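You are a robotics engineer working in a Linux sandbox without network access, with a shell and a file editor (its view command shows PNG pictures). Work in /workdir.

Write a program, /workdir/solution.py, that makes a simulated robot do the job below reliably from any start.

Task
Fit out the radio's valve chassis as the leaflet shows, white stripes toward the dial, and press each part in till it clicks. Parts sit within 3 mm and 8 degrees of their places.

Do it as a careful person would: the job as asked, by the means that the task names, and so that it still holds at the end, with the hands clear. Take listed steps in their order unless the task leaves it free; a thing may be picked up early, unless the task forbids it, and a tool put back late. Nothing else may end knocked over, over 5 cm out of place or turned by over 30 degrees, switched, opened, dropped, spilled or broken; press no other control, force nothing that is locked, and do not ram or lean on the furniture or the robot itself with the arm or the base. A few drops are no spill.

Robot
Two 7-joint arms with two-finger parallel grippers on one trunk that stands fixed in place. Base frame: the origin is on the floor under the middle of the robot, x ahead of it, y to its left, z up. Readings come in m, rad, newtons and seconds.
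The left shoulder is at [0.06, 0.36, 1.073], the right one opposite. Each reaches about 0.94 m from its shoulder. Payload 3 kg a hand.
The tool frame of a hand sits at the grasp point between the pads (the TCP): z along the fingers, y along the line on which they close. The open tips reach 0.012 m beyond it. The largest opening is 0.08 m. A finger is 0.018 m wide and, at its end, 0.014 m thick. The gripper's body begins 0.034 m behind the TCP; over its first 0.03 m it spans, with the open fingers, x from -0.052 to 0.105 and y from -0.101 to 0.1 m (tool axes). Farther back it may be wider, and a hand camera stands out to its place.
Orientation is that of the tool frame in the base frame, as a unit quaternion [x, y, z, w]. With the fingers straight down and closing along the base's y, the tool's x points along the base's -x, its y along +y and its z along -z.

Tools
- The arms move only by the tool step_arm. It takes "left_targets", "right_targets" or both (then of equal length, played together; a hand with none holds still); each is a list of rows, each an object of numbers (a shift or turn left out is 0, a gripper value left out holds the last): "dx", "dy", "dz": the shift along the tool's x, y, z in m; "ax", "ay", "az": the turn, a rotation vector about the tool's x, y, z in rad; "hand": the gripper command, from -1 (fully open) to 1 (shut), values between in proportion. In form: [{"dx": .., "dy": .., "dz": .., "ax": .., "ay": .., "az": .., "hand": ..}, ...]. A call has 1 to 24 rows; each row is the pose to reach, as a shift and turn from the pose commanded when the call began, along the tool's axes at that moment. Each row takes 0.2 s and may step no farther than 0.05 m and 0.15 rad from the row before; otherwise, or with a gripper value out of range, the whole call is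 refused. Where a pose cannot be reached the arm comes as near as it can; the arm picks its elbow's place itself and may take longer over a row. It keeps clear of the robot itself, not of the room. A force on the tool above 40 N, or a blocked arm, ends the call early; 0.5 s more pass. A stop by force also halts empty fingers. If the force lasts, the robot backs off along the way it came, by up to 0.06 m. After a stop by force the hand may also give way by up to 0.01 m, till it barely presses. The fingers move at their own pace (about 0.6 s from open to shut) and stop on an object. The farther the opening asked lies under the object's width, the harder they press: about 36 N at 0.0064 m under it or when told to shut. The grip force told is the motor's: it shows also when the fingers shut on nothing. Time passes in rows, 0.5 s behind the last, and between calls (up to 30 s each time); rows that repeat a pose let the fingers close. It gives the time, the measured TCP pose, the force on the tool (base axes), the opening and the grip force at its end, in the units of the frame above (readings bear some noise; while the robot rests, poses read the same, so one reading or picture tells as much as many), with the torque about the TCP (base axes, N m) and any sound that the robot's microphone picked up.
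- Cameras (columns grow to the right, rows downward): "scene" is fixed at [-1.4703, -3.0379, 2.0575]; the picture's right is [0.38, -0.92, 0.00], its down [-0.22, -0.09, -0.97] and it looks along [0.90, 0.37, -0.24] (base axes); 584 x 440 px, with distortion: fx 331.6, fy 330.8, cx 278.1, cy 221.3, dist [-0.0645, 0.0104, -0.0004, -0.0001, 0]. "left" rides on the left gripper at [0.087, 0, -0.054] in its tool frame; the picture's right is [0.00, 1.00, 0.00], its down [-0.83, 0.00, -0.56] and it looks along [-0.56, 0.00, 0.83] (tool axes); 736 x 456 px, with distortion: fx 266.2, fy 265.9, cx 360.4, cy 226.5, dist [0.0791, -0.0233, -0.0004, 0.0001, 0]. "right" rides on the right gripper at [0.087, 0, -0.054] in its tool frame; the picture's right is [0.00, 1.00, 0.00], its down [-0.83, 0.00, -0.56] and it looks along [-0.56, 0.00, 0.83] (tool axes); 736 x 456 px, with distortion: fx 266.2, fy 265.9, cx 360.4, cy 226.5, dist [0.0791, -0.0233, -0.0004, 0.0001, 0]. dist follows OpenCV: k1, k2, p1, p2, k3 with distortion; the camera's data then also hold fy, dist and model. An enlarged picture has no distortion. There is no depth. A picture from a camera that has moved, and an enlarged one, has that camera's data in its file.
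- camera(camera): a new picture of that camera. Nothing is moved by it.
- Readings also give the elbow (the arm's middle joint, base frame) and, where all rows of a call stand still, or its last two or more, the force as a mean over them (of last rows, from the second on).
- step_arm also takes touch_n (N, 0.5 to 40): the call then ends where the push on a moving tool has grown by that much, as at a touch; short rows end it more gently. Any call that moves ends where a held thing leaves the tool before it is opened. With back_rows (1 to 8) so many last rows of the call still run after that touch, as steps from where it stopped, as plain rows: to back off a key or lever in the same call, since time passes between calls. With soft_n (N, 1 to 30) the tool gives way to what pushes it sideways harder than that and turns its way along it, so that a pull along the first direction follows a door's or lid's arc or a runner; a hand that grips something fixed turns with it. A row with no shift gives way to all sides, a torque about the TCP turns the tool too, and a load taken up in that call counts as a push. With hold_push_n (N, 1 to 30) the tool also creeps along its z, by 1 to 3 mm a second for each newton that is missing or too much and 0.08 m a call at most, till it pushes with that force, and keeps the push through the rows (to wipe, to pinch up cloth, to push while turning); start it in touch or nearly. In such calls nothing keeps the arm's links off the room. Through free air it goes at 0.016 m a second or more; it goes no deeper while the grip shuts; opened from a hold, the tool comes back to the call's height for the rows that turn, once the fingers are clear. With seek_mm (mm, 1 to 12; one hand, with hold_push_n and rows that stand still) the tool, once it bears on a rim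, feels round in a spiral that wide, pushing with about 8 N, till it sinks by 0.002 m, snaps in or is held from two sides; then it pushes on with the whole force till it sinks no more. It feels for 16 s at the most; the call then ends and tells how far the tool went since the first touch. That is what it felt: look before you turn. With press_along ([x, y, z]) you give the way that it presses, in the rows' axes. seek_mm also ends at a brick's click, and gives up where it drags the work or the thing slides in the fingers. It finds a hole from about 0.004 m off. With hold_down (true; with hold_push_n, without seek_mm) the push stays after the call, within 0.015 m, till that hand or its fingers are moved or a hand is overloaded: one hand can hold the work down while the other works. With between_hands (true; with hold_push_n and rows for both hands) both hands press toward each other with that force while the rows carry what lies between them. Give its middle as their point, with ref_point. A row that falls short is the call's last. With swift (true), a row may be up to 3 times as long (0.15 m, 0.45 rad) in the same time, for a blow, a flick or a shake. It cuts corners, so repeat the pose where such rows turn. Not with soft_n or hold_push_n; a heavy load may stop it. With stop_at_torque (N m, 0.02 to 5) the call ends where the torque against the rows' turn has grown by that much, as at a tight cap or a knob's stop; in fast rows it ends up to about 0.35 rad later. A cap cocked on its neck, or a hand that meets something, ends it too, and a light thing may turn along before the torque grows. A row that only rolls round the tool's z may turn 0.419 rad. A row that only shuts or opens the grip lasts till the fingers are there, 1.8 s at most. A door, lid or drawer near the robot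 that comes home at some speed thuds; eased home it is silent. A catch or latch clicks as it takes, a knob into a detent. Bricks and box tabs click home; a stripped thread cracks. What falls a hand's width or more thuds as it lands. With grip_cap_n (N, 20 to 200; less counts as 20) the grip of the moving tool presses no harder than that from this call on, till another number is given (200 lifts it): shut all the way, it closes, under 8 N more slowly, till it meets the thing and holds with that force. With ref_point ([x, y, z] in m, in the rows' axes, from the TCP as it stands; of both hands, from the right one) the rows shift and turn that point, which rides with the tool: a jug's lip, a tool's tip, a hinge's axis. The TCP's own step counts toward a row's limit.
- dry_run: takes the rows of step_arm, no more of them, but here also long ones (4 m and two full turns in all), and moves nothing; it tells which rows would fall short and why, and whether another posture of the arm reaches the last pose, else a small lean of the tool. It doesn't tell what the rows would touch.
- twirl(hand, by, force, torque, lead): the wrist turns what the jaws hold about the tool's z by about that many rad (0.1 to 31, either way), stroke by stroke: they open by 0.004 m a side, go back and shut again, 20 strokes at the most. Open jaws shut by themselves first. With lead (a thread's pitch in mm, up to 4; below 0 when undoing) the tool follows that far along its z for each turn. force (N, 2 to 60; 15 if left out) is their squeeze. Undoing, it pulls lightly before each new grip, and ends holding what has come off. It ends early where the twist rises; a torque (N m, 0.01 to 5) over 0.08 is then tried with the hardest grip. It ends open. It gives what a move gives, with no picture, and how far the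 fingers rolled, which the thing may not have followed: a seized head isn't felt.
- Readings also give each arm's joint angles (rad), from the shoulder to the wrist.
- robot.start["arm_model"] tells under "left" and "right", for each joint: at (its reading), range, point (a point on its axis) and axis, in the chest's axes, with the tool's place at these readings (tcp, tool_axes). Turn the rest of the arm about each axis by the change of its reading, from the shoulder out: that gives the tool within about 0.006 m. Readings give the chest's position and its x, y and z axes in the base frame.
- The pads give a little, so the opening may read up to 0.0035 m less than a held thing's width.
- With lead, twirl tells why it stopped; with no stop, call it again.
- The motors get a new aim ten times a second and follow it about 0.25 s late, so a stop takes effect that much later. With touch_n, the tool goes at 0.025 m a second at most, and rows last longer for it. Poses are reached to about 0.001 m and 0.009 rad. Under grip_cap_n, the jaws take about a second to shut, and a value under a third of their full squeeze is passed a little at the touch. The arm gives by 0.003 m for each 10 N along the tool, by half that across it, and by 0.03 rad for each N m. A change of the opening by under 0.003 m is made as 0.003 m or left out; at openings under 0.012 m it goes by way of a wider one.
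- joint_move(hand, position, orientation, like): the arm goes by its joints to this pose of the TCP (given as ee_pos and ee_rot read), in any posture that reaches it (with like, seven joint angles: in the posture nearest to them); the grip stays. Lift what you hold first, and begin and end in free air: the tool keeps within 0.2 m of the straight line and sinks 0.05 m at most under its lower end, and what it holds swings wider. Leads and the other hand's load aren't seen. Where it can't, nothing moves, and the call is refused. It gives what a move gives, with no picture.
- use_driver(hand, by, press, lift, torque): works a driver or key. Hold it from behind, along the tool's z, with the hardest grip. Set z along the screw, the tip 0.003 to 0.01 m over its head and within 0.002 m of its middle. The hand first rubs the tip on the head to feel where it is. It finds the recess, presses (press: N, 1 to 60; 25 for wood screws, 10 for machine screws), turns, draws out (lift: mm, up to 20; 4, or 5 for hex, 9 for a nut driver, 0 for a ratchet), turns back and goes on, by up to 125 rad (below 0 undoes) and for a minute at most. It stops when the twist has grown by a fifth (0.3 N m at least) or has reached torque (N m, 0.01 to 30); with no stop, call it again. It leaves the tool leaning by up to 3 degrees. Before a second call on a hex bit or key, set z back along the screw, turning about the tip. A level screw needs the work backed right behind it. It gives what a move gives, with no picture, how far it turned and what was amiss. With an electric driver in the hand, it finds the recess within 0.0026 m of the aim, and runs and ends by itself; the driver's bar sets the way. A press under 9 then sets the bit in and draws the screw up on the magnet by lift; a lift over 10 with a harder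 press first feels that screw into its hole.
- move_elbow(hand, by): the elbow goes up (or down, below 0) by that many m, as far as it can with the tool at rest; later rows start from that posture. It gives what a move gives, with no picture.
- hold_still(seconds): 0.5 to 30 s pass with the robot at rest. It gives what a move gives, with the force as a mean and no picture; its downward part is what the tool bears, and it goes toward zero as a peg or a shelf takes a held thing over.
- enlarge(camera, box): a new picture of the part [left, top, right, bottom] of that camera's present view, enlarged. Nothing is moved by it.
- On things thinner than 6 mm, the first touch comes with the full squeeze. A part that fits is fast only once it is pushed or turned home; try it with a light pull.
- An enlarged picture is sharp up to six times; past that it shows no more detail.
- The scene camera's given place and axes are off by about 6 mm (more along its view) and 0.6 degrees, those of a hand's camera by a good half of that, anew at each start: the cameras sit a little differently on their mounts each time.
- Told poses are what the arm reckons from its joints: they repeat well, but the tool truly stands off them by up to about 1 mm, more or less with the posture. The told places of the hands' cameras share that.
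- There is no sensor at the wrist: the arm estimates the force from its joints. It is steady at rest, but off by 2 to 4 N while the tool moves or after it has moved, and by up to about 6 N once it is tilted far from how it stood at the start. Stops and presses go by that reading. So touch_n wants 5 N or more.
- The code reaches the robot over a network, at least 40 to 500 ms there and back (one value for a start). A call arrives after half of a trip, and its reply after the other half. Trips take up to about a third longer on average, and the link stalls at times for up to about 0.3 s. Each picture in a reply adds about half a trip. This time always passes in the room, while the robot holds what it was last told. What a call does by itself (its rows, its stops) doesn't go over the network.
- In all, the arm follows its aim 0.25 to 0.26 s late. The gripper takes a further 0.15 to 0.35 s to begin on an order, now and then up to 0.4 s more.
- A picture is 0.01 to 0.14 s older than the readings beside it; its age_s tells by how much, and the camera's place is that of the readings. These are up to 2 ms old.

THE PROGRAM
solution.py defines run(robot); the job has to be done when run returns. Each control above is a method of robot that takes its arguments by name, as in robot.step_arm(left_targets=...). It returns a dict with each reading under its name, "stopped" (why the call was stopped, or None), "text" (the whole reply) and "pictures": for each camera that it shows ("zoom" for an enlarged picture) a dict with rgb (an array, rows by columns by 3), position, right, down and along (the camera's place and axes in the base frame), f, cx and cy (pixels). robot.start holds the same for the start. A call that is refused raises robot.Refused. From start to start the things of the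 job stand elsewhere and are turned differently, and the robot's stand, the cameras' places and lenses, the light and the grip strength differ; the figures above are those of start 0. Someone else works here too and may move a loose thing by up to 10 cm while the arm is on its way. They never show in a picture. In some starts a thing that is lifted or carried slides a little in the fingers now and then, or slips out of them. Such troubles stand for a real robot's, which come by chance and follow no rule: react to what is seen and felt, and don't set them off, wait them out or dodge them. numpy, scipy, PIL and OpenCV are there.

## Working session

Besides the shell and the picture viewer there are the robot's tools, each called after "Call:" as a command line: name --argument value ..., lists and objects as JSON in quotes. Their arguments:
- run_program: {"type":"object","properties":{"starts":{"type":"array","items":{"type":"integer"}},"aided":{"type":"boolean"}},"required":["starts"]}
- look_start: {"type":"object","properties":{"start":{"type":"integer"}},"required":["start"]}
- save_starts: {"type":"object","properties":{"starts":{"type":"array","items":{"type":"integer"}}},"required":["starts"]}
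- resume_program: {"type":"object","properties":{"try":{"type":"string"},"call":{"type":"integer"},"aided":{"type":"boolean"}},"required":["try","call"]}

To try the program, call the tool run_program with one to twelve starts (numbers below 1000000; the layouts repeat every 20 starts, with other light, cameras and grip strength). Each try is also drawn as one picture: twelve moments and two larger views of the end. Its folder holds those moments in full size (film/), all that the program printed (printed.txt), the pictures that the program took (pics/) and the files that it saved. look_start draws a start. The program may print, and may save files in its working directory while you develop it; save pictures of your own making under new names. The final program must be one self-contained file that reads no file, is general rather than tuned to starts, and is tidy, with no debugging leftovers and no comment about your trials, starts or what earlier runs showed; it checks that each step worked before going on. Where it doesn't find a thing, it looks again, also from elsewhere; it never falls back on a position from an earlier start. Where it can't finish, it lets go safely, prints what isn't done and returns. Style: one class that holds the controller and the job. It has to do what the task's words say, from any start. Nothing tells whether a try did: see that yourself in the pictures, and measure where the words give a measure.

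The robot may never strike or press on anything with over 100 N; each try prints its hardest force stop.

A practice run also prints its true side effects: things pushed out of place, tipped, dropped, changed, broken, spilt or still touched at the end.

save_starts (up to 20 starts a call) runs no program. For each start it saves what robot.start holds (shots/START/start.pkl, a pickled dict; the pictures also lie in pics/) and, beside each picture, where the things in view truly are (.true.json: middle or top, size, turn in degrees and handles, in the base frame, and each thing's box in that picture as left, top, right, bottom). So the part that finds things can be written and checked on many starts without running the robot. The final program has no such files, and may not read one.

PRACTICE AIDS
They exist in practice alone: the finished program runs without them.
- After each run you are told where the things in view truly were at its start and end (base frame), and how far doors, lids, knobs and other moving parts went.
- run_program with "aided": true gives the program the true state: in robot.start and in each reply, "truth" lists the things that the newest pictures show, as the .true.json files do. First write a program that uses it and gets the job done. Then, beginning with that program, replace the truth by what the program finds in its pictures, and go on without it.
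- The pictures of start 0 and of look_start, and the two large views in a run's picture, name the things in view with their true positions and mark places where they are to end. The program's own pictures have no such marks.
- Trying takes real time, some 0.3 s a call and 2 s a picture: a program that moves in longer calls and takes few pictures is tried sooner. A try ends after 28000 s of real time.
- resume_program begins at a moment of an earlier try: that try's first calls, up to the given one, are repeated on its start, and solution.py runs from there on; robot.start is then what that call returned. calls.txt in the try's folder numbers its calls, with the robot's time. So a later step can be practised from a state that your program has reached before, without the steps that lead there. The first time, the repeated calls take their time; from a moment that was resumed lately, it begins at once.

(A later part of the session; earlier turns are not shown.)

```bash
cd /workdir && ls && cat aided1.py
```

```text
aided1.py
ba.py
ba2.py
lib0.py
meas.py
mont.py
pics
plan0.py
runs
shots
show.sh
solution.py
start0
tr.py
v
import numpy as np, cv2, pickle
from scipy.spatial.transform import Rotation as Rot
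MM=1e-3
UP=np.array([0,0,1.])
PROF={'gold':[(18,0),(18,60),(13,74),(4,82)],'red':[(17,0),(17,52),(12,66),(4,72)],'grey':[(19.5,0),(19.5,52),(14.5,70),(14,80),(4,88)],
'tall':[(22,0),(22,62),(15,88),(15,98),(4,108)],'round':[(23,0),(23,60),(20,72),(12,81),(4,84)],'green':[(16,0),(16,66)],'orange':[(16,0),(16,66)],'blue':[(17.5,0),(17.5,84)],
'can0':[(27,0),(27,92)],'can1':[(27,0),(27,92)],'fuse':[(17,0),(17,32)]}
H={'gold':[51,56],'red':[45,49],'grey':[49,75],'tall':[60,92],'round':[60],'green':[48,53],'orange':[48,53],'blue':[60,70],'can0':[70,78],'can1':[70,78],'fuse':[20,23]}
SOCK={'green':(-1,0),'orange':(1,0),'can0':(1,0),'can1':(-1,0),'tall':(1,1),'round':(1,2),'blue':(1,3),'gold':(-1,1),'red':(-1,2),'grey':(-1,3),'fuse':(-1,4)}
DOWN=Rot.from_quat([0,1,0,0])
def ori(yaw,pitch): return (Rot.from_euler('z',yaw,degrees=True)*Rot.from_euler('y',-pitch,degrees=True)*DOWN).as_matrix()
def rz(a): return Rot.from_euler('z',a,degrees=True).as_matrix()
def cloud(n):
    if n=='fuse': return box([-8,-17,0],[8,17,32])
    p=np.array(PROF[n]);z=np.unique(np.r_[np.arange(0,p[-1,1],8),p[:,1]]);r=np.interp(z,p[:,1],p[:,0]);a=np.arange(16)*np.pi/8
    return np.stack([np.outer(r,np.cos(a)),np.outer(r,np.sin(a)),np.outer(z,a*0+1)],-1).reshape(-1,3)*MM
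def box(lo,hi,st=10):
    g=np.stack(np.meshgrid(*[np.linspace(a,b,int((b-a)/st)+2) for a,b in zip(lo,hi)]),-1).reshape(-1,3)
    return g[((g==lo)|(g==hi))[:,:2].any(1)|(g[:,2]==hi[2])]*MM
def handbox(w):
    w=w/2
    B=[([-20,-102,-60],[20,102,-34]),([-27,-102,-120],[27,102,-60]),([-53,-19,-88],[-27,19,-44]),([74,-19,-88],[112,19,-47]),([27,-8,-102],[80,8,-68]),([-46,-46,-230],[46,90,-100]),
       ([-10,w,-9],[10,w+15,12]),([-10,-w-15,-9],[10,-w,12]),([-11,w+6,-20],[11,w+22,-9]),([-11,-w-22,-20],[11,-w-6,-9]),([-12,w+8,-36],[12,w+27,-20]),([-12,-w-27,-36],[12,-w-8,-20])]
    B=np.array(B)*MM;return B.mean(1),(B[:,1]-B[:,0])/2
def clear(P,p,R,hb):
    q=(P-p)@R;q=q[(np.abs(q-[0.03,0,-0.06])<[.1,.12,.09]).all(1)]
    if not len(q): return 0.05
    d=np.abs(q[:,None]-hb[0])-hb[1]
    return (np.linalg.norm(np.maximum(d,0),axis=2)+np.minimum(d.max(2),0)).min()
def reach(h,p,R):
    S=np.array([.06,.36 if h=='left' else -.36,1.073]);t=R[:,2];v=p-.207*t-S;al=v@t
    return .719-np.hypot(al,np.linalg.norm(v-al*t)-.088)
def seat(C,n):
    r,c=SOCK[n];return C[0]+rz(C[1])@[r*.042,(2-c)*.068,-.018 if 'can' in n else 0],C[1]
def obst(W,C,skip):
    o=[cloud(n)@rz(y).T+p for n,(p,y) in W.items() if n!=skip]
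    ch=[box([10,-166,-18],[74,-106,37]),box([-80,-178,-30],[80,178,-18],14)]+[box([r*42-16,(2-c)*68-16,-18],[r*42+16,(2-c)*68+16,0]) for r in(-1,1) for c in range(5)]
    return np.vstack(o+[np.vstack(ch)@rz(C[1]).T+C[0]])
def best(n,h,src,dst,O):
    out=[]
    w=2*max(r for r,z in PROF[n])+12;hb=handbox(w);own=cloud(n)
    Os=[O[np.linalg.norm(O[:,:2]-x[0][:2],axis=1)<.17] for x in(src,dst)]
    for hh in H[n]:
      for tilt in range(5,51,5):
        c0=clear(own[own[:,2]>hh*MM+.008],np.array([0,0,hh*MM]),ori(0,tilt),(hb[0][:6],hb[1][:6]))
        if c0<.003: continue
        for phi in ([0] if n=='fuse' else range(-50,51,10)):
            ps=[(x[0]+[0,0,hh*MM],ori(x[1]+phi,tilt)) for x in (src,dst)]
            re=min(reach(h,*p) for p in ps)
            if re<0.0 or max((p-.22*R[:,2])[1] for p,R in ps)>.58: continue
            c=min(c0+.003,*[clear(o,*p,hb) for o,p in zip(Os,ps)],*[p[0][2]+(p[1]@[.112,0,-.047])[2]-.745 for p in ps])
            out.append((min(c,.010)*1000+min(re,.03)*300-abs(tilt-30)*.05-abs(phi)*.02,round(c*1000),round(re*1000),hh,tilt,phi))
    return max(out)[1:] if out else None
class J:
    def __init__(s,robot):
        s.r=robot;s.now=robot.start;s.W={};s.log=[];s.seen={};s.eat(robot.start)
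    def eat(s,r):
        cans=[]
        for t in r.get('truth',[]):
            nm=t['name'];y=(t['yaw']+90+180)%360-180;c=np.array(t['centre'])
            if 'chassis' in nm: k='chassis';s.C=(np.r_[c[:2],.804]+rz(y)@[.006,0,0],y)
            elif 'can' in nm:
                known=[k for k in('can0','can1') if k in s.W]
                k=f'can{len(cans)}' if len(known)<2 else min(known,key=lambda k:np.linalg.norm(s.W[k][0]+[0,0,.046]-c))
                hd=getattr(s,'held',None)
                if hd in known:
                    o='can1' if hd=='can0' else 'can0';k=o if np.linalg.norm(s.W[o][0]+[0,0,.046]-c)<.03 else hd
                cans.append(k);s.W[k]=(c-[0,0,.046],y)
            elif 'board' in nm or 'leaflet' in nm: k=nm
            else:
                k=[k for k in PROF if k in nm][0];s.W[k]=(np.r_[c[:2],t['foot_top_z'][0]+.016],y)
            if k in s.seen and k!=getattr(s,'held',None) and np.linalg.norm(s.seen[k]-c)>.004: print('   MOVED',k,s.seen[k],c,t['yaw'],t['tilt'],'t',r.get('time',s.now['time']))
            s.seen[k]=c
            if k==getattr(s,'held',None) and k in s.W and s.now[s.hand+'_finger_force']>10 and 'time' in r:
                p,R=s.pose(s.hand);q=np.r_[(c-p)@R*1000,t['tilt']]
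                if s.q is not None and np.abs(q-s.q).max()>1.9: print('   SLID',k,np.round(s.q,1),np.round(q,1),'t',r['time'])
                s.q=q
    def pose(s,h): return np.array(s.now[h+'_ee_pos']),Rot.from_quat(s.now[h+'_ee_rot']).as_matrix()
    def call(s,f,**kw):
        r=getattr(s.r,f)(**kw);s.now=r
        for l in r['text'].split('\n'):
            if 'heard' in l or 'leant' in l or ('stopped' in l and 'as much as was asked' not in l) or (':' not in l): print('   >',l[:200],'t',r['time'])
        s.eat(r);return r
    def move(s,h,p,R,grip=None,step=.035,rest=0,**kw):
        while True:
            p0,R0=s.pose(h);d=(p-p0)@R0;w=Rot.from_matrix(R0.T@R).as_rotvec()
            n=max(1,int(np.ceil(max(np.linalg.norm(d)/step,np.linalg.norm(w)/.12))));m=min(n,24-rest)
            rows=[dict(zip(['dx','dy','dz','ax','ay','az'],map(float,np.r_[d,w]*i/n))) for i in list(range(1,m+1))+[m]*rest]
            if grip is not None:
                for r in rows: r['hand']=float(grip)
            r=s.call('step_arm',**{h+'_targets':rows},**kw)
            if m==n or r['stopped']: return r
    def fine(s,h,p,R):
        for i in range(3):
            s.move(h,p,R,step=.015,rest=1);p1,R1=s.pose(h)
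            if np.linalg.norm(p1-p)<.0005 and Rot.from_matrix(R1.T@R).magnitude()<.005: break
    def shot(s,h,P,half,tag):
        p,R=s.pose(h);d=(np.array(P)-p)@R-[.087,0,-.054];z=d@[-.5627,0,.8266];u=360+266*d[1]/z;v=226+266*(d@[-.8266,0,-.5627])/z
        hv=half*456/736;u=np.clip(u,half,736-half);v=np.clip(v,hv,456-hv)
        r=s.r.enlarge(camera=h,box=[int(u-half),int(v-hv),int(u+half),int(v+hv)]);s.eat(r)
        s.log.append(dict(tag=tag,h=h,pic=r['pictures']['zoom'],truth=r.get('truth'),tool=s.pose(h),width=s.now[h+'_width']))
    def park(s,h):
        p,R=s.pose(h);s.move(h,np.r_[p[:2],max(p[2],1.02)],R)
        s.jm(h,np.array([.5,.4 if h=='left' else -.4,1.05]),ori(0,0))
    def jm(s,h,p,R):
        try: s.call('joint_move',hand=h,position=list(map(float,p)),orientation=list(map(float,Rot.from_matrix(R).as_quat())),like=[0,.3,0,1.9,0,.7,0])
        except s.r.Refused as e: print('refused',e);s.move(h,p,R)
    def carry(s,n,h,dstf,press):
        for k in range(3):
            src=s.W[n];dst=dstf()
            c,re,hh,tilt,phi=best(n,h,src,dst,obst(s.W,s.C,n))
            w=2*max(r for r,z in PROF[n])+12;op=1-w/40
            g=src[0]+UP*hh*MM;R=ori(src[1]+phi,tilt)
            if k==0: s.move(h,np.r_[s.pose(h)[0][:2],1.02],s.pose(h)[1]);s.jm(h,np.r_[g[:2],1.02],R)
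            s.move(h,np.r_[g[:2],max(g[2]+.08,.96)],R,grip=op)
            s.shot(h,src[0]+UP*.03,150,'hover '+n)
            if np.linalg.norm(s.W[n][0]-src[0])>.002: continue
            s.move(h,g+UP*.05,R);r=s.move(h,g,R,step=.01,touch_n=7)
            s.shot(h,src[0]+UP*.02,130,'pre '+n)
            if np.linalg.norm(s.W[n][0]-src[0])>.003: s.move(h,g+UP*.12,R);continue
            break
        print(n,h,'plan',c,re,hh,tilt,phi,'stop',r['stopped'] is not None,np.round(s.now[h+'_joint angles'],1),'elbow',s.now[h+'_elbow'])
        s.held=n;s.hand=h;s.q=None
        r=s.move(h,g,R,grip=1,rest=4);print('   grip',r[h+'_width'],r[h+'_finger_force'])
        top=.93+.016+hh*MM
        s.move(h,g+UP*.025,R,step=.008);s.move(h,np.r_[g[:2],top],R,step=.025)
        s.shot(h,s.pose(h)[0]-UP*(hh-10)*MM,140,'held '+n)
        def rel():
            p,R=s.pose(h);return (s.W[n][0]+UP*hh*MM-p)@rz(s.W[n][1]),s.W[n][1]-np.degrees(np.arctan2(-R[0,1],R[1,1]))+phi
        print('   rel',np.round(rel()[0]*1000,1),round(rel()[1],1))
        dst=dstf();R=ori(dst[1]+phi,tilt);g=dst[0]+UP*hh*MM
        s.move(h,np.r_[g[:2],top],R,step=.03)
        s.shot(h,dst[0],150,'over '+n)
        e,a=rel();e=e if np.linalg.norm(e)<.04 else e*0;print('   rel',np.round(e*1000,1),round(a,1),s.now[h+'_width'])
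        if s.now[h+'_width']<.01: print('LOST',n);s.log[-1]['tag']='lost';s.r.camera(camera=h);raise StopIteration
        dst=dstf();R=ori(dst[1]+phi-(a if abs(a)>1.5 else 0),tilt);g=dst[0]+UP*hh*MM-(rz(dst[1])@e if np.linalg.norm(e)>.0015 else 0)
        above=.09 if 'can' in n and press else .021
        s.move(h,g+UP*(above+.02),R,step=.025);s.fine(h,g+UP*above,R)
        s.shot(h,dst[0]+UP*(above-.01),130,'above '+n)
        if 'can' in n and press:
            s.move(h,g+UP*.025,R,step=.005,touch_n=6);s.fine(h,g+UP*.022,R);s.shot(h,dst[0]+UP*.02,150,'above2 '+n)
        for dx,dy in [(0,0),(1,0),(-1,0),(0,1),(0,-1),(1,1),(-1,-1),(1,-1),(-1,1)]:
            q=g+np.array([dx,dy,0])*.0015
            if dx or dy: s.fine(h,q+UP*.02,R)
            r=s.move(h,q-UP*.004,R,step=.002,touch_n=6);dz=(s.pose(h)[0]-g)[2];print('   in',dx,dy,round(dz*1000,1),r[h+'_ft_force'])
            if dz<(.0145 if 'can' not in n else .008): break
        if press or dz>.002:
            for f in (22,28,34) if press else (10,):
                p=s.pose(h)[0]
                r=s.move(h,p-UP*.03,R,step=.002,touch_n=f);print('   press',f,round((s.pose(h)[0]-g)[2]*1000,1),r[h+'_ft_force'])
                if 'snap' in r['text']: break
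        s.shot(h,dst[0]+UP*.02,130,'in '+n)
        p=s.pose(h)[0];s.move(h,p,R,grip=op,rest=3);s.move(h,p+UP*.03,R,step=.01);s.move(h,np.r_[p[:2],.97],R)
        s.shot(h,dst[0]+UP*.02,150,'done '+n);s.held=None
        print('   end',np.round((s.W[n][0]-dst[0])*1000,1),s.W[n][1]-dst[1],np.round(s.now[h+'_joint angles'],1),'t',s.now['time'])
    def job(s):
        s.park('left');s.park('right')
        for h,views in (('right',[([.62,-.2,1.05],0,0),([.66,.0,1.0],30,0),([.62,.06,.92],10,20)]),('left',[([.62,.42,1.05],0,0),([.66,.25,1.0],-30,0),([.62,.15,.92],0,20),([.66,.13,1.08],0,35)])):
            for i,(p,y,t) in enumerate(views):
                s.move(h,np.array(p),ori(y,t),rest=1)
                if i==3: s.shot(h,[1.0,.13,.88],140,'leaflet')
                else: s.shot(h,s.C[0] if i else [.75,p[1],.79],200 if i else 300,'survey')
            if h=='right': s.park(h)
        S=lambda n:(lambda:seat(s.C,n))
        hole=(s.W['orange'][0].copy(),0.);s.carry('orange','left',S('orange'),True);s.park('left')
        def pocket(): 
            p,y=s.W['fuse'];return p+rz(y)@[0,.066,0],y
        s.carry('green','right',pocket,False)
        s.carry('can0','right',lambda:(np.array([.62,.0,.74]),0.),False);s.park('right')
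        s.carry('green','left',S('green'),True)
        s.carry('can0','left',S('can0'),True);s.park('left')
        s.carry('can1','right',lambda:(np.array([.62,.0,.74]),0.),False);s.park('right')
        for n in ('can1','blue','round','tall'): s.carry(n,'left',S(n),True)
        s.park('left');s.carry('fuse','right',S('fuse'),True);s.park('right')
        for n in ('grey','red','gold'): s.carry(n,'left',S(n),True)
        s.move('left',np.array([.62,.13,1.0]),ori(0,15));s.shot('left',s.C[0],200,'final');s.park('left')
def run(robot):
    j=J(robot)
    try: j.job()
    except StopIteration: pass
    finally: pickle.dump(j.log,open('log.pkl','wb'))
```

```bash
cd /workdir && cat mont.py tr.py ba.py ba2.py meas.py lib0.py; ls runs shots
```

```text
import cv2, numpy as np, sys
def mont(ims, cols, size=None, labels=None):
    if size is None: size=(max(i.shape[1] for i in ims), max(i.shape[0] for i in ims))
    out=[]
    for k,i in enumerate(ims):
        s=min(size[0]/i.shape[1], size[1]/i.shape[0])
        j=cv2.resize(i,None,fx=s,fy=s,interpolation=cv2.INTER_AREA if s<1 else cv2.INTER_CUBIC)
        c=np.zeros((size[1],size[0],3),np.uint8); j=j[:size[1],:size[0]]; c[:j.shape[0],:j.shape[1]]=j
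        if labels: cv2.putText(c,str(labels[k]),(4,16),0,0.55,(0,255,255),1,cv2.LINE_AA)
        out.append(c)
    while len(out)%cols: out.append(np.zeros_like(out[0]))
    return np.vstack([np.hstack(out[r:r+cols]) for r in range(0,len(out),cols)])
import json,numpy as np
def truth(s):
    T={}
    for c in ['scene','left','right']:
        ts=json.load(open(f'/workdir/shots/{s}/pics/000_{c}.true.json'))['things']
        n=0
        for t in ts:
            k=t['name']
            if k=='screening can': k+=str(n); n+=1
            T.setdefault(k,t)
    return T
if __name__=='__main__':
    for s in range(20):
        T=truth(s)
        o=f'{s:2d} '
        for k in ['valve chassis','valve board','coil board']:
            if k in T: t=T[k]; o+=f"{t['centre']} {t['yaw']} | "
            else: o+=' - |'
        print(o, len(T))
    for b,names in [('grey radio valve',['gold radio valve','grey radio valve','red radio valve','round clear radio valve','tall clear radio valve']),('white fuse plug',['green coil','white fuse plug','orange coil','blue capacitor','screening can0','screening can1'])]:
        print(b,names)
        for s in range(20):
            T=truth(s); 
            if b not in T: continue
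            B=T[b]; y=B['yaw']-(10 if 'grey' in b else 0); a=np.radians(y); R=np.array([[np.cos(a),np.sin(a)],[-np.sin(a),np.cos(a)]])
            o=f'{s:2d} '
            for n in names:
                if n not in T: o+=' - ';continue
                d=R@(np.array(T[n]['centre'][:2])-B['centre'][:2])*1000
                o+=f"({d[0]:4.0f},{d[1]:4.0f},{T[n]['yaw']-y:4.0f}) "
            print(o)
import cv2,pickle,numpy as np
from scipy.spatial.transform import Rotation as Rot
from scipy.optimize import least_squares
np.set_printoptions(precision=2,suppress=True,linewidth=200)
L=pickle.load(open('runs/005_start1/log.pkl','rb'))[:12]
def blobs(p):
    g=cv2.GaussianBlur(p['rgb'].astype(np.float32)[...,2],(0,0),0.7)
    cl=cv2.morphologyEx(g,cv2.MORPH_CLOSE,cv2.getStructuringElement(cv2.MORPH_ELLIPSE,(35,35)))
    m=((g<0.6*cl)&(cl>90)).astype(np.uint8)
    n,lab,st,cen=cv2.connectedComponentsWithStats(m)
    out=[]
    for i in range(1,n):
        if 30<st[i,4]<900 and st[i,4]>0.68*st[i,2]*st[i,3] and max(st[i,2:4])<2.6*min(st[i,2:4]): out.append(cen[i])
    return np.array(out)
def back(p,uv,z):
    d=p['along']+np.outer((uv[:,0]-p['cx'])/p['f'],p['right'])+np.outer((uv[:,1]-p['cy'])/p['f'],p['down'])
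    return p['position']+d*((z-p['position'][2])/d[:,2])[:,None]
if __name__=='__main__':
    img=np.zeros((900,1600,3),np.uint8)
    obs=[]
    for k,l in enumerate(L):
        p=l['pic'];b=blobs(p);P=back(p,b,0.796)
        print(k,len(b),p['f'],p['cx'],p['cy'],p['rgb'].shape)
        for q in P: cv2.circle(img,(int(800-(q[1]-0.133)*4500),int(450-(q[0]-0.785)*4500)),3,[(255,0,0),(0,255,0),(0,0,255),(255,255,0),(0,255,255),(255,0,255)][k//2],-1)
    cv2.imwrite('v/a.png',img[150:750])
from ba import *
def pattern(g):
    dc,dr,a,b,c,fz=g
    P=[]
    for r in (-1,1):
        for col in range(5):
            if r==1 and col==4: continue
            o=np.array([r*dr/2,(2-col)*dc])
            hs=[(0,a),(0,-a),(b,0),(-c,0)] if col<4 else [(0,fz),(0,-fz)]
            P+=[np.r_[o+h,0] for h in hs]
    return np.array(P)
def cam(l,m):
    p=l['pic']; Rc=np.c_[p['right'],p['down'],p['along']]
    Rc=Rot.from_matrix(Rc).as_matrix()
    return p['position']+Rc@m[:3], Rc@Rot.from_rotvec(m[3:6]).as_matrix()
def proj(l,m,P):
    c,R=cam(l,m);q=(P-c)@R;p=l['pic']
    return q[:,:2]/q[:,2:]*p['f']+[p['cx'],p['cy']]
g0=np.array([.068,.084,.0081,.0065,.00975,.0095])
x0=np.r_[0.79,0.133,0.796,0,g0,np.zeros(6),np.zeros(36)]
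obs=[]
for l in L:
    b=blobs(l['pic']);Q=back(l['pic'],b,0.796)[:,:2];P=pattern(g0)[:,:2]+x0[:2]
    best=None
    for dx in np.arange(-.012,.012,.001):
        for dy in np.arange(-.01,.01,.001):
            D=np.linalg.norm(Q[:,None]-P[None]-[dx,dy],axis=2);s=np.exp(-D.min(1)**2/.002**2).sum()
            if best is None or s>best[0]: best=(s,D)
    D=best[1];ok=D.min(1)<.002
    obs.append((b[ok],D.argmin(1)[ok]))
def res(x,w):
    P=Rot.from_euler('z',x[3]).apply(pattern(x[4:10]))+x[:3]
    return np.concatenate([(proj(l,x[10:16],P[i]+np.cross(x[16+6*(k//2)+3:][:3],P[i]-l['pic']['position'])+x[16+6*(k//2):][:3])-b).ravel() for k,(l,(b,i)) in enumerate(zip(L,obs))]+[x[16:]*w*np.tile([1,1,1,.5,.5,.5],6)])
for w in (1e6,1e3):
    r=least_squares(res,x0,args=(w,),loss='soft_l1',x_scale=1e-3)
    print(r.x[:16]*1000,np.median(abs(r.fun[:-36])),r.fun[:-36].std());print(r.x[16:].reshape(6,6)*1000)
for l in L[::2]:
    p=l['pic'];R=Rot.from_quat(l['last']['left_ee_rot']);print(R.inv().apply(p['position']-l['last']['left_ee_pos'])*1000,R.inv().apply(p['along'])*1000)
from ba import *
from mont import mont
def cam(l,m):
    p=l['pic']; Rc=Rot.from_matrix(np.c_[p['right'],p['down'],p['along']]).as_matrix()
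    return p['position']+Rc@m[:3], Rc@Rot.from_rotvec(m[3:6]).as_matrix()
def proj(l,m,P):
    c,R=cam(l,m);q=(P-c)@R;p=l['pic']
    return q[...,:2]/q[...,2:]*p['f']+[p['cx'],p['cy']]
ML=np.array([0.2,1.3,-6.5,-1.9,-3.9,4.5])*1e-3
def rect(l,m,O,u,v,ur,vr,s=4,gain=1.5):
    U,V=np.meshgrid(np.arange(ur[0]*s,ur[1]*s)/s,np.arange(vr[1]*s,vr[0]*s,-1)/s)
    q=proj(l,m,O+(U[...,None]*u+V[...,None]*v)/1000).astype(np.float32)
    im=cv2.remap(l['pic']['rgb'][...,::-1],q[...,0],q[...,1],cv2.INTER_CUBIC)
    im=(255*(im/255.)**(1/gain)).astype(np.uint8).copy(); o=im.copy()
    for a in range(-200,200,10):
        x=int((a-ur[0])*s);y=int((vr[1]-a)*s)
        cv2.line(o,(x,0),(x,9999),(255,255,0),1);cv2.line(o,(0,y),(9999,y),(255,255,0),1)
    im=cv2.addWeighted(im,.7,o,.3,0)
    for a in range(-200,200,20):
        cv2.putText(im,str(a),(int((a-ur[0])*s),10),0,.35,(0,255,255));cv2.putText(im,str(a),(0,int((vr[1]-a)*s)),0,.35,(0,255,255))
    return im
if __name__=='__main__':
    L7=pickle.load(open('runs/007_start1/log.pkl','rb'))
    out=[]
    for k,m,P in [(0,ML,(.688,.370)),(0,ML,(.689,.502)),(0,ML,(.688,.436)),(3,ML,(.762,.501)),(3,ML,(.761,.435)),(5,0*ML,(.696,-.274)),(5,0*ML,(.691,-.142)),(8,0*ML,(.764,-.14)),(6,0*ML,(.839,-.163))]:
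        l=L7[k];O=np.r_[P,.772];d=O-cam(l,m)[0];u=np.cross(d,[0,0,1]);u/=np.linalg.norm(u)
        out.append(rect(l,m,O,u,np.array([0,0,1.]),(-27,27),(-12,114)))
    cv2.imwrite('v/a.png',np.hstack(out))
    L5=pickle.load(open('runs/005_start1/log.pkl','rb'))
    out=[]
    for k,ax in [(12,0),(13,1)]:
        l=L5[k];R=Rot.from_quat(l['last']['left_ee_rot']).as_matrix()
        out.append(rect(l,0*ML,np.array(l['last']['left_ee_pos']),R[:,ax],-R[:,2],(-70,120),(-20,150),gain=2))
    l=L5[19];out.append(rect(l,0*ML,np.array(l['last']['left_ee_pos']),np.array([1.,0,0]),np.array([0,0,1.]),(-50,40),(-120,50),gain=2))
    cv2.imwrite('v/b.png',np.hstack(out))
import numpy as np, cv2, pickle
from scipy.spatial.transform import Rotation as Rot
DOWN=Rot.from_quat([0,1,0,0])
def ori(yaw=0,pitch=0):
    return Rot.from_euler('z',yaw,degrees=True)*Rot.from_euler('y',-pitch,degrees=True)*DOWN
class B:
    def __init__(s,robot):
        s.r=robot; s.last=robot.start
        s.cmd={h:(np.array(robot.start[h+'_ee_pos']),Rot.from_quat(robot.start[h+'_ee_rot'])) for h in ('left','right')}
    def move(s,h,p,R,hand=None,step=0.04,hold=0,**kw):
        p=np.array(p,float)
        while True:
            p0,R0=s.cmd[h]
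            d=R0.inv().apply(p-p0); w=(R0.inv()*R).as_rotvec()
            n=max(1,int(np.ceil(max(np.linalg.norm(d)/step,np.linalg.norm(w)/0.13))))
            m=min(n,24-hold)
            rows=[]
            for i in list(range(1,m+1))+[m]*hold:
                f=i/n; row=dict(zip(['dx','dy','dz','ax','ay','az'],map(float,np.r_[d*f,w*f])))
                if hand is not None: row['hand']=hand
                rows.append(row)
            r=s.r.step_arm(**{h+'_targets':rows},**kw); s.last=r
            f=m/n
            s.cmd[h]=(p0+R0.apply(d*f),R0*Rot.from_rotvec(w*f))
            if r['stopped']:
                s.cmd[h]=(np.array(r[h+'_ee_pos']),Rot.from_quat(r[h+'_ee_rot'])); return r
            if m==n: return r
    def zoom(s,h,P,half):
        c=s.r.camera(camera=h)['pictures'][h] if False else s.campic(h)
        d=np.array(P)-c['position']; u=c['cx']+c['f']*d@c['right']/(d@c['along']); v=c['cy']+c['f']*d@c['down']/(d@c['along'])
        hv=half*456/736; u=np.clip(u,half,736-half); v=np.clip(v,hv,456-hv)
        b=[int(u-half),int(v-hv),int(u+half),int(v+hv)]
        return s.r.enlarge(camera=h,box=b)
    def campic(s,h):
        p=np.array(s.last[h+'_ee_pos']);R=Rot.from_quat(s.last[h+'_ee_rot'])
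        return dict(position=p+R.apply([0.087,0,-0.054]),right=R.apply([0,1,0]),down=R.apply([-0.8266,0,-0.5627]),along=R.apply([-0.5627,0,0.8266]),f=266.2,cx=360.4,cy=226.5)

def T(r,name):
    return [t for t in r['truth'] if name in t['name']][0]
def brief(r,h='left'):
    snd=[l for l in r['text'].split('\n') if ':' not in l or 'sound' in l or 'stopped' in l or 'hear' in l]
    return f"{np.round(np.array(r[h+'_ee_pos'])*1000,1)} F{r[h+'_ft_force']} w{r[h+'_width']} {[s[:150] for s in snd]}"
log=[]
def shot(b,h,P,half,tag):
    r=b.zoom(h,P,half); log.append(dict(tag=tag,h=h,pic=r['pictures']['zoom'],truth=r.get('truth'),last={k:v for k,v in b.last.items() if k not in('pictures',)}))
    pickle.dump(log,open('log.pkl','wb')); return r
def lookpose(P,az,el,dist,lead=12):
    R=ori(az,56-el+lead)
    a,e=np.radians([az,el])
    c=np.array(P)-dist*np.array([np.cos(a)*np.cos(e),np.sin(a)*np.cos(e),-np.sin(e)])
    return c-R.apply([0.087,0,-0.054]),R
runs:
002_start1
003_start12
004_start1
005_start1
006_start1
007_start1
008_start1
009_start1
010_start0
010_start2
010_start3
010_start4
010_start5
010_start6

shots:
0
1
10
11
12
13
14
15
16
17
18
19
2
3
4
5
6
7
8
9
```

```bash
cd /workdir && python - <<'E'
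s=open('aided1.py').read()
s=s.replace("MM=1e-3\n","""MM=1e-3
_f=open('dev.txt','w')
_p=print
def print(*a):
    _p(*a,file=_f,flush=True)
    if any(k in str(a[0]) for k in('MOVED','SLID','LOST')): _p(*a)
NAMES={'valve chassis','gold radio valve','red radio valve','grey radio valve','tall clear radio valve','round clear radio valve','green coil','orange coil','blue capacitor','white fuse plug','screening can','coil board','valve board','radio leaflet'}
""",1)
s=s.replace("""            nm=t['name'];y=""","""            if t['name'] not in NAMES: continue
            nm=t['name'];y=""")
s=s.replace("""    finally: pickle""","""    except Exception:
        import traceback;print('LOST',traceback.format_exc())
    finally: pickle""")
open('aided1.py','w').write(s)
E
cp aided1.py solution.py; grep -n "NAMES" solution.py; python -c "
import json
for t in json.load(open('/workdir/shots/0/pics/000_left.true.json'))['things']: print(t)" | head -5; ls runs/010_start6
```

```text
9:NAMES={'valve chassis','gold radio valve','red radio valve','grey radio valve','tall clear radio valve','round clear radio valve','green coil','orange coil','blue capacitor','white fuse plug','screening can','coil board','valve board','radio leaflet'}
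66:            if t['name'] not in NAMES: continue
{'name': 'valve chassis', 'centre': [0.77, 0.109, 0.79], 'size': [0.356, 0.176, 0.101], 'yaw': -87.0, 'tilt': 0, 'foot_top_z': [0.74, 0.841], 'box': [168, 258, 391, 345]}
{'name': 'gold radio valve', 'centre': [0.675, 0.369, 0.805], 'size': [0.036, 0.036, 0.098], 'yaw': -104.0, 'tilt': 0, 'foot_top_z': [0.756, 0.854], 'box': [435, 257, 470, 309]}
{'name': 'red radio valve', 'centre': [0.649, 0.498, 0.8], 'size': [0.034, 0.034, 0.088], 'yaw': -59.0, 'tilt': 0, 'foot_top_z': [0.756, 0.844], 'box': [523, 246, 573, 293]}
{'name': 'grey radio valve', 'centre': [0.662, 0.434, 0.808], 'size': [0.039, 0.039, 0.104], 'yaw': -69.0, 'tilt': 0, 'foot_top_z': [0.756, 0.86], 'box': [478, 252, 526, 308]}
{'name': 'tall clear radio valve', 'centre': [0.72, 0.513, 0.818], 'size': [0.044, 0.044, 0.124], 'yaw': -49.0, 'tilt': 0, 'foot_top_z': [0.756, 0.88], 'box': [520, 280, 580, 351]}
calls.txt
film
film.png
log.pkl
pics
printed.txt
solution.py
```

Call:
run_program --starts '[0,2,3,4]' --aided true

```text
start 0: the program ran to its end; ended at 482 s after 385 calls; force stops 0; side effects: none; picture: runs/011_start0/film.png
truly, at the start (base frame, m): valve chassis middle [0.77, 0.109, 0.79], turned -87.0 degrees; gold radio valve middle [0.675, 0.369, 0.805], turned -104.0 degrees; red radio valve middle [0.649, 0.498, 0.8], turned -59.0 degrees; grey radio valve middle [0.662, 0.434, 0.808], turned -69.0 degrees; tall clear radio valve middle [0.72, 0.513, 0.818], turned -49.0 degrees; round clear radio valve middle [0.733, 0.448, 0.806], turned -94.0 degrees; green coil middle [0.65, -0.264, 0.797], turned -72.0 degrees; orange coil middle [0.667, -0.133, 0.797], turned -117.0 degrees; blue capacitor middle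 [0.739, -0.142, 0.806], turned -82.0 degrees; white fuse plug middle [0.658, -0.198, 0.78], turned -97.0 degrees; screening can middle [0.809, -0.178, 0.798], turned -97.0 degrees; screening can middle [0.799, -0.257, 0.798], turned -97.0 degrees; coil board middle [0.731, -0.208, 0.756], turned -97.0 degrees; valve board middle [0.733, 0.448, 0.756], turned -79.0 degrees
truly, at the end (base frame, m): valve chassis middle [0.77, 0.109, 0.79], turned -87.0 degrees; gold radio valve middle [0.731, 0.175, 0.837], turned -87.0 degrees; red radio valve middle [0.734, 0.107, 0.832], turned -87.0 degrees; grey radio valve middle [0.738, 0.039, 0.84], turned -86.0 degrees; tall clear radio valve middle [0.814, 0.179, 0.85], turned -87.0 degrees; round clear radio valve middle [0.818, 0.112, 0.838], turned -87.0 degrees; green coil middle [0.727, 0.243, 0.829], turned -87.0 degrees; orange coil middle [0.811, 0.247, 0.829], turned -87.0 degrees; blue capacitor middle [0.822, 0.044, 0.838], turned -88.0 degrees; white fuse plug middle [0.742, -0.029, 0.812], turned -87.0 degrees; screening can middle [0.811, 0.247, 0.831], turned -87.0 degrees; screening can middle [0.727, 0.243, 0.831], turned -86.0 degrees; valve board middle [0.733, 0.448, 0.756], turned -79.0 degrees; coil board middle [0.731, -0.208, 0.756], turned -97.0 degrees
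   SLID round [ 4.6  0.9 26.8  2. ] [ 5.3  1.3 26.6  0. ] t 314.9

start 2: the program ran to its end; ended at 632 s after 384 calls; force stops 0; side effects: none; picture: runs/011_start2/film.png
truly, at the start (base frame, m): valve chassis middle [0.795, 0.121, 0.79], turned -94.0 degrees; gold radio valve middle [0.686, 0.383, 0.805], turned -109.0 degrees; red radio valve middle [0.672, 0.514, 0.8], turned -64.0 degrees; grey radio valve middle [0.679, 0.449, 0.808], turned -74.0 degrees; tall clear radio valve middle [0.745, 0.522, 0.818], turned -54.0 degrees; round clear radio valve middle [0.751, 0.456, 0.806], turned -99.0 degrees; green coil middle [0.687, -0.285, 0.797], turned -63.0 degrees; orange coil middle [0.681, -0.153, 0.797], turned -108.0 degrees; blue capacitor middle [0.754, -0.15, 0.806], turned -73.0 degrees; white fuse plug middle [0.684, -0.219, 0.78], turned -88.0 degrees; screening can middle [0.829, -0.173, 0.798], turned -88.0 degrees; screening can middle [0.832, -0.253, 0.798], turned -88.0 degrees; valve board middle [0.751, 0.456, 0.756], turned -84.0 degrees; coil board middle [0.757, -0.216, 0.756], turned -88.0 degrees
truly, at the end (base frame, m): valve chassis middle [0.795, 0.121, 0.79], turned -94.0 degrees; gold radio valve middle [0.764, 0.191, 0.837], turned -94.0 degrees; red radio valve middle [0.759, 0.123, 0.832], turned -94.0 degrees; grey radio valve middle [0.755, 0.055, 0.84], turned -94.0 degrees; tall clear radio valve middle [0.848, 0.186, 0.85], turned -94.0 degrees; round clear radio valve middle [0.843, 0.118, 0.838], turned -94.0 degrees; orange coil middle [0.852, 0.253, 0.829], turned -94.0 degrees; blue capacitor middle [0.839, 0.05, 0.838], turned -94.0 degrees; white fuse plug middle [0.751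, -0.012, 0.812], turned -94.0 degrees; screening can middle [0.852, 0.253, 0.831], turned -93.0 degrees; screening can middle [0.768, 0.259, 0.831], turned -94.0 degrees; valve board middle [0.751, 0.456, 0.756], turned -84.0 degrees; coil board middle [0.757, -0.216, 0.756], turned -88.0 degrees

start 3: the program ran to its end; ended at 551 s after 387 calls; force stops 0; side effects: none; picture: runs/011_start3/film.png
truly, at the start (base frame, m): valve chassis middle [0.792, 0.111, 0.79], turned -95.0 degrees; gold radio valve middle [0.702, 0.379, 0.805], turned -123.0 degrees; red radio valve middle [0.72, 0.51, 0.8], turned -78.0 degrees; grey radio valve middle [0.711, 0.444, 0.808], turned -88.0 degrees; tall clear radio valve middle [0.792, 0.5, 0.818], turned -68.0 degrees; round clear radio valve middle [0.783, 0.434, 0.806], turned -113.0 degrees; green coil middle [0.654, -0.278, 0.797], turned -68.0 degrees; orange coil middle [0.661, -0.146, 0.797], turned -113.0 degrees; blue capacitor middle [0.734, -0.15, 0.806], turned -78.0 degrees; white fuse plug middle [0.657, -0.212, 0.78], turned -93.0 degrees; screening can middle [0.806, -0.18, 0.798], turned -93.0 degrees; screening can middle [0.802, -0.26, 0.798], turned -93.0 degrees; coil board middle [0.73, -0.216, 0.756], turned -93.0 degrees; valve board middle [0.783, 0.434, 0.756], turned -98.0 degrees
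truly, at the end (base frame, m): valve chassis middle [0.792, 0.111, 0.79], turned -95.0 degrees; gold radio valve middle [0.762, 0.182, 0.837], turned -95.0 degrees; red radio valve middle [0.756, 0.114, 0.832], turned -95.0 degrees; grey radio valve middle [0.751, 0.046, 0.84], turned -94.0 degrees; tall clear radio valve middle [0.846, 0.174, 0.85], turned -95.0 degrees; round clear radio valve middle [0.84, 0.107, 0.838], turned -95.0 degrees; orange coil middle [0.851, 0.242, 0.829], turned -95.0 degrees; blue capacitor middle [0.834, 0.039, 0.838], turned -95.0 degrees; white fuse plug middle [0.745, -0.022, 0.812], turned -95.0 degrees; screening can middle [0.851, 0.242, 0.831], turned -95.0 degrees; screening can middle [0.768, 0.249, 0.831], turned -94.0 degrees; valve board middle [0.783, 0.434, 0.756], turned -98.0 degrees; coil board middle [0.73, -0.216, 0.756], turned -93.0 degrees
truly, parts that move: book mailer front wall turns from 90 (shut) to 0 (open) degrees: 0 at the start, 0 to 0 on the way, 0 at the end

start 4: the program ran to its end; ended at 577 s after 386 calls; force stops 0; side effects: none; picture: runs/011_start4/film.png
truly, at the start (base frame, m): valve chassis middle [0.766, 0.131, 0.79], turned -91.0 degrees; gold radio valve middle [0.705, 0.384, 0.805], turned -109.0 degrees; red radio valve middle [0.69, 0.515, 0.8], turned -64.0 degrees; grey radio valve middle [0.698, 0.45, 0.808], turned -74.0 degrees; tall clear radio valve middle [0.763, 0.523, 0.818], turned -54.0 degrees; round clear radio valve middle [0.77, 0.458, 0.806], turned -99.0 degrees; green coil middle [0.656, -0.264, 0.797], turned -71.0 degrees; orange coil middle [0.67, -0.132, 0.797], turned -116.0 degrees; blue capacitor middle [0.743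, -0.14, 0.806], turned -81.0 degrees; white fuse plug middle [0.663, -0.198, 0.78], turned -96.0 degrees; screening can middle [0.813, -0.174, 0.798], turned -96.0 degrees; screening can middle [0.805, -0.254, 0.798], turned -96.0 degrees; coil board middle [0.736, -0.206, 0.756], turned -96.0 degrees; valve board middle [0.77, 0.458, 0.756], turned -84.0 degrees
truly, at the end (base frame, m): valve chassis middle [0.766, 0.131, 0.79], turned -91.0 degrees; gold radio valve middle [0.731, 0.2, 0.837], turned -91.0 degrees; red radio valve middle [0.73, 0.132, 0.832], turned -91.0 degrees; grey radio valve middle [0.729, 0.064, 0.84], turned -91.0 degrees; tall clear radio valve middle [0.815, 0.198, 0.85], turned -91.0 degrees; round clear radio valve middle [0.814, 0.13, 0.838], turned -90.0 degrees; orange coil middle [0.817, 0.266, 0.829], turned -92.0 degrees; blue capacitor middle [0.813, 0.062, 0.838], turned -92.0 degrees; white fuse plug middle [0.727, -0.004, 0.812], turned -91.0 degrees; screening can middle [0.817, 0.266, 0.831], turned -91.0 degrees; screening can middle [0.733, 0.268, 0.831], turned -91.0 degrees; valve board middle [0.77, 0.458, 0.756], turned -84.0 degrees; coil board middle [0.736, -0.206, 0.756], turned -96.0 degrees
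truly, parts that move: book mailer front wall turns from 90 (shut) to 0 (open) degrees: 0 at the start, 0 to 0 on the way, 0 at the end
```

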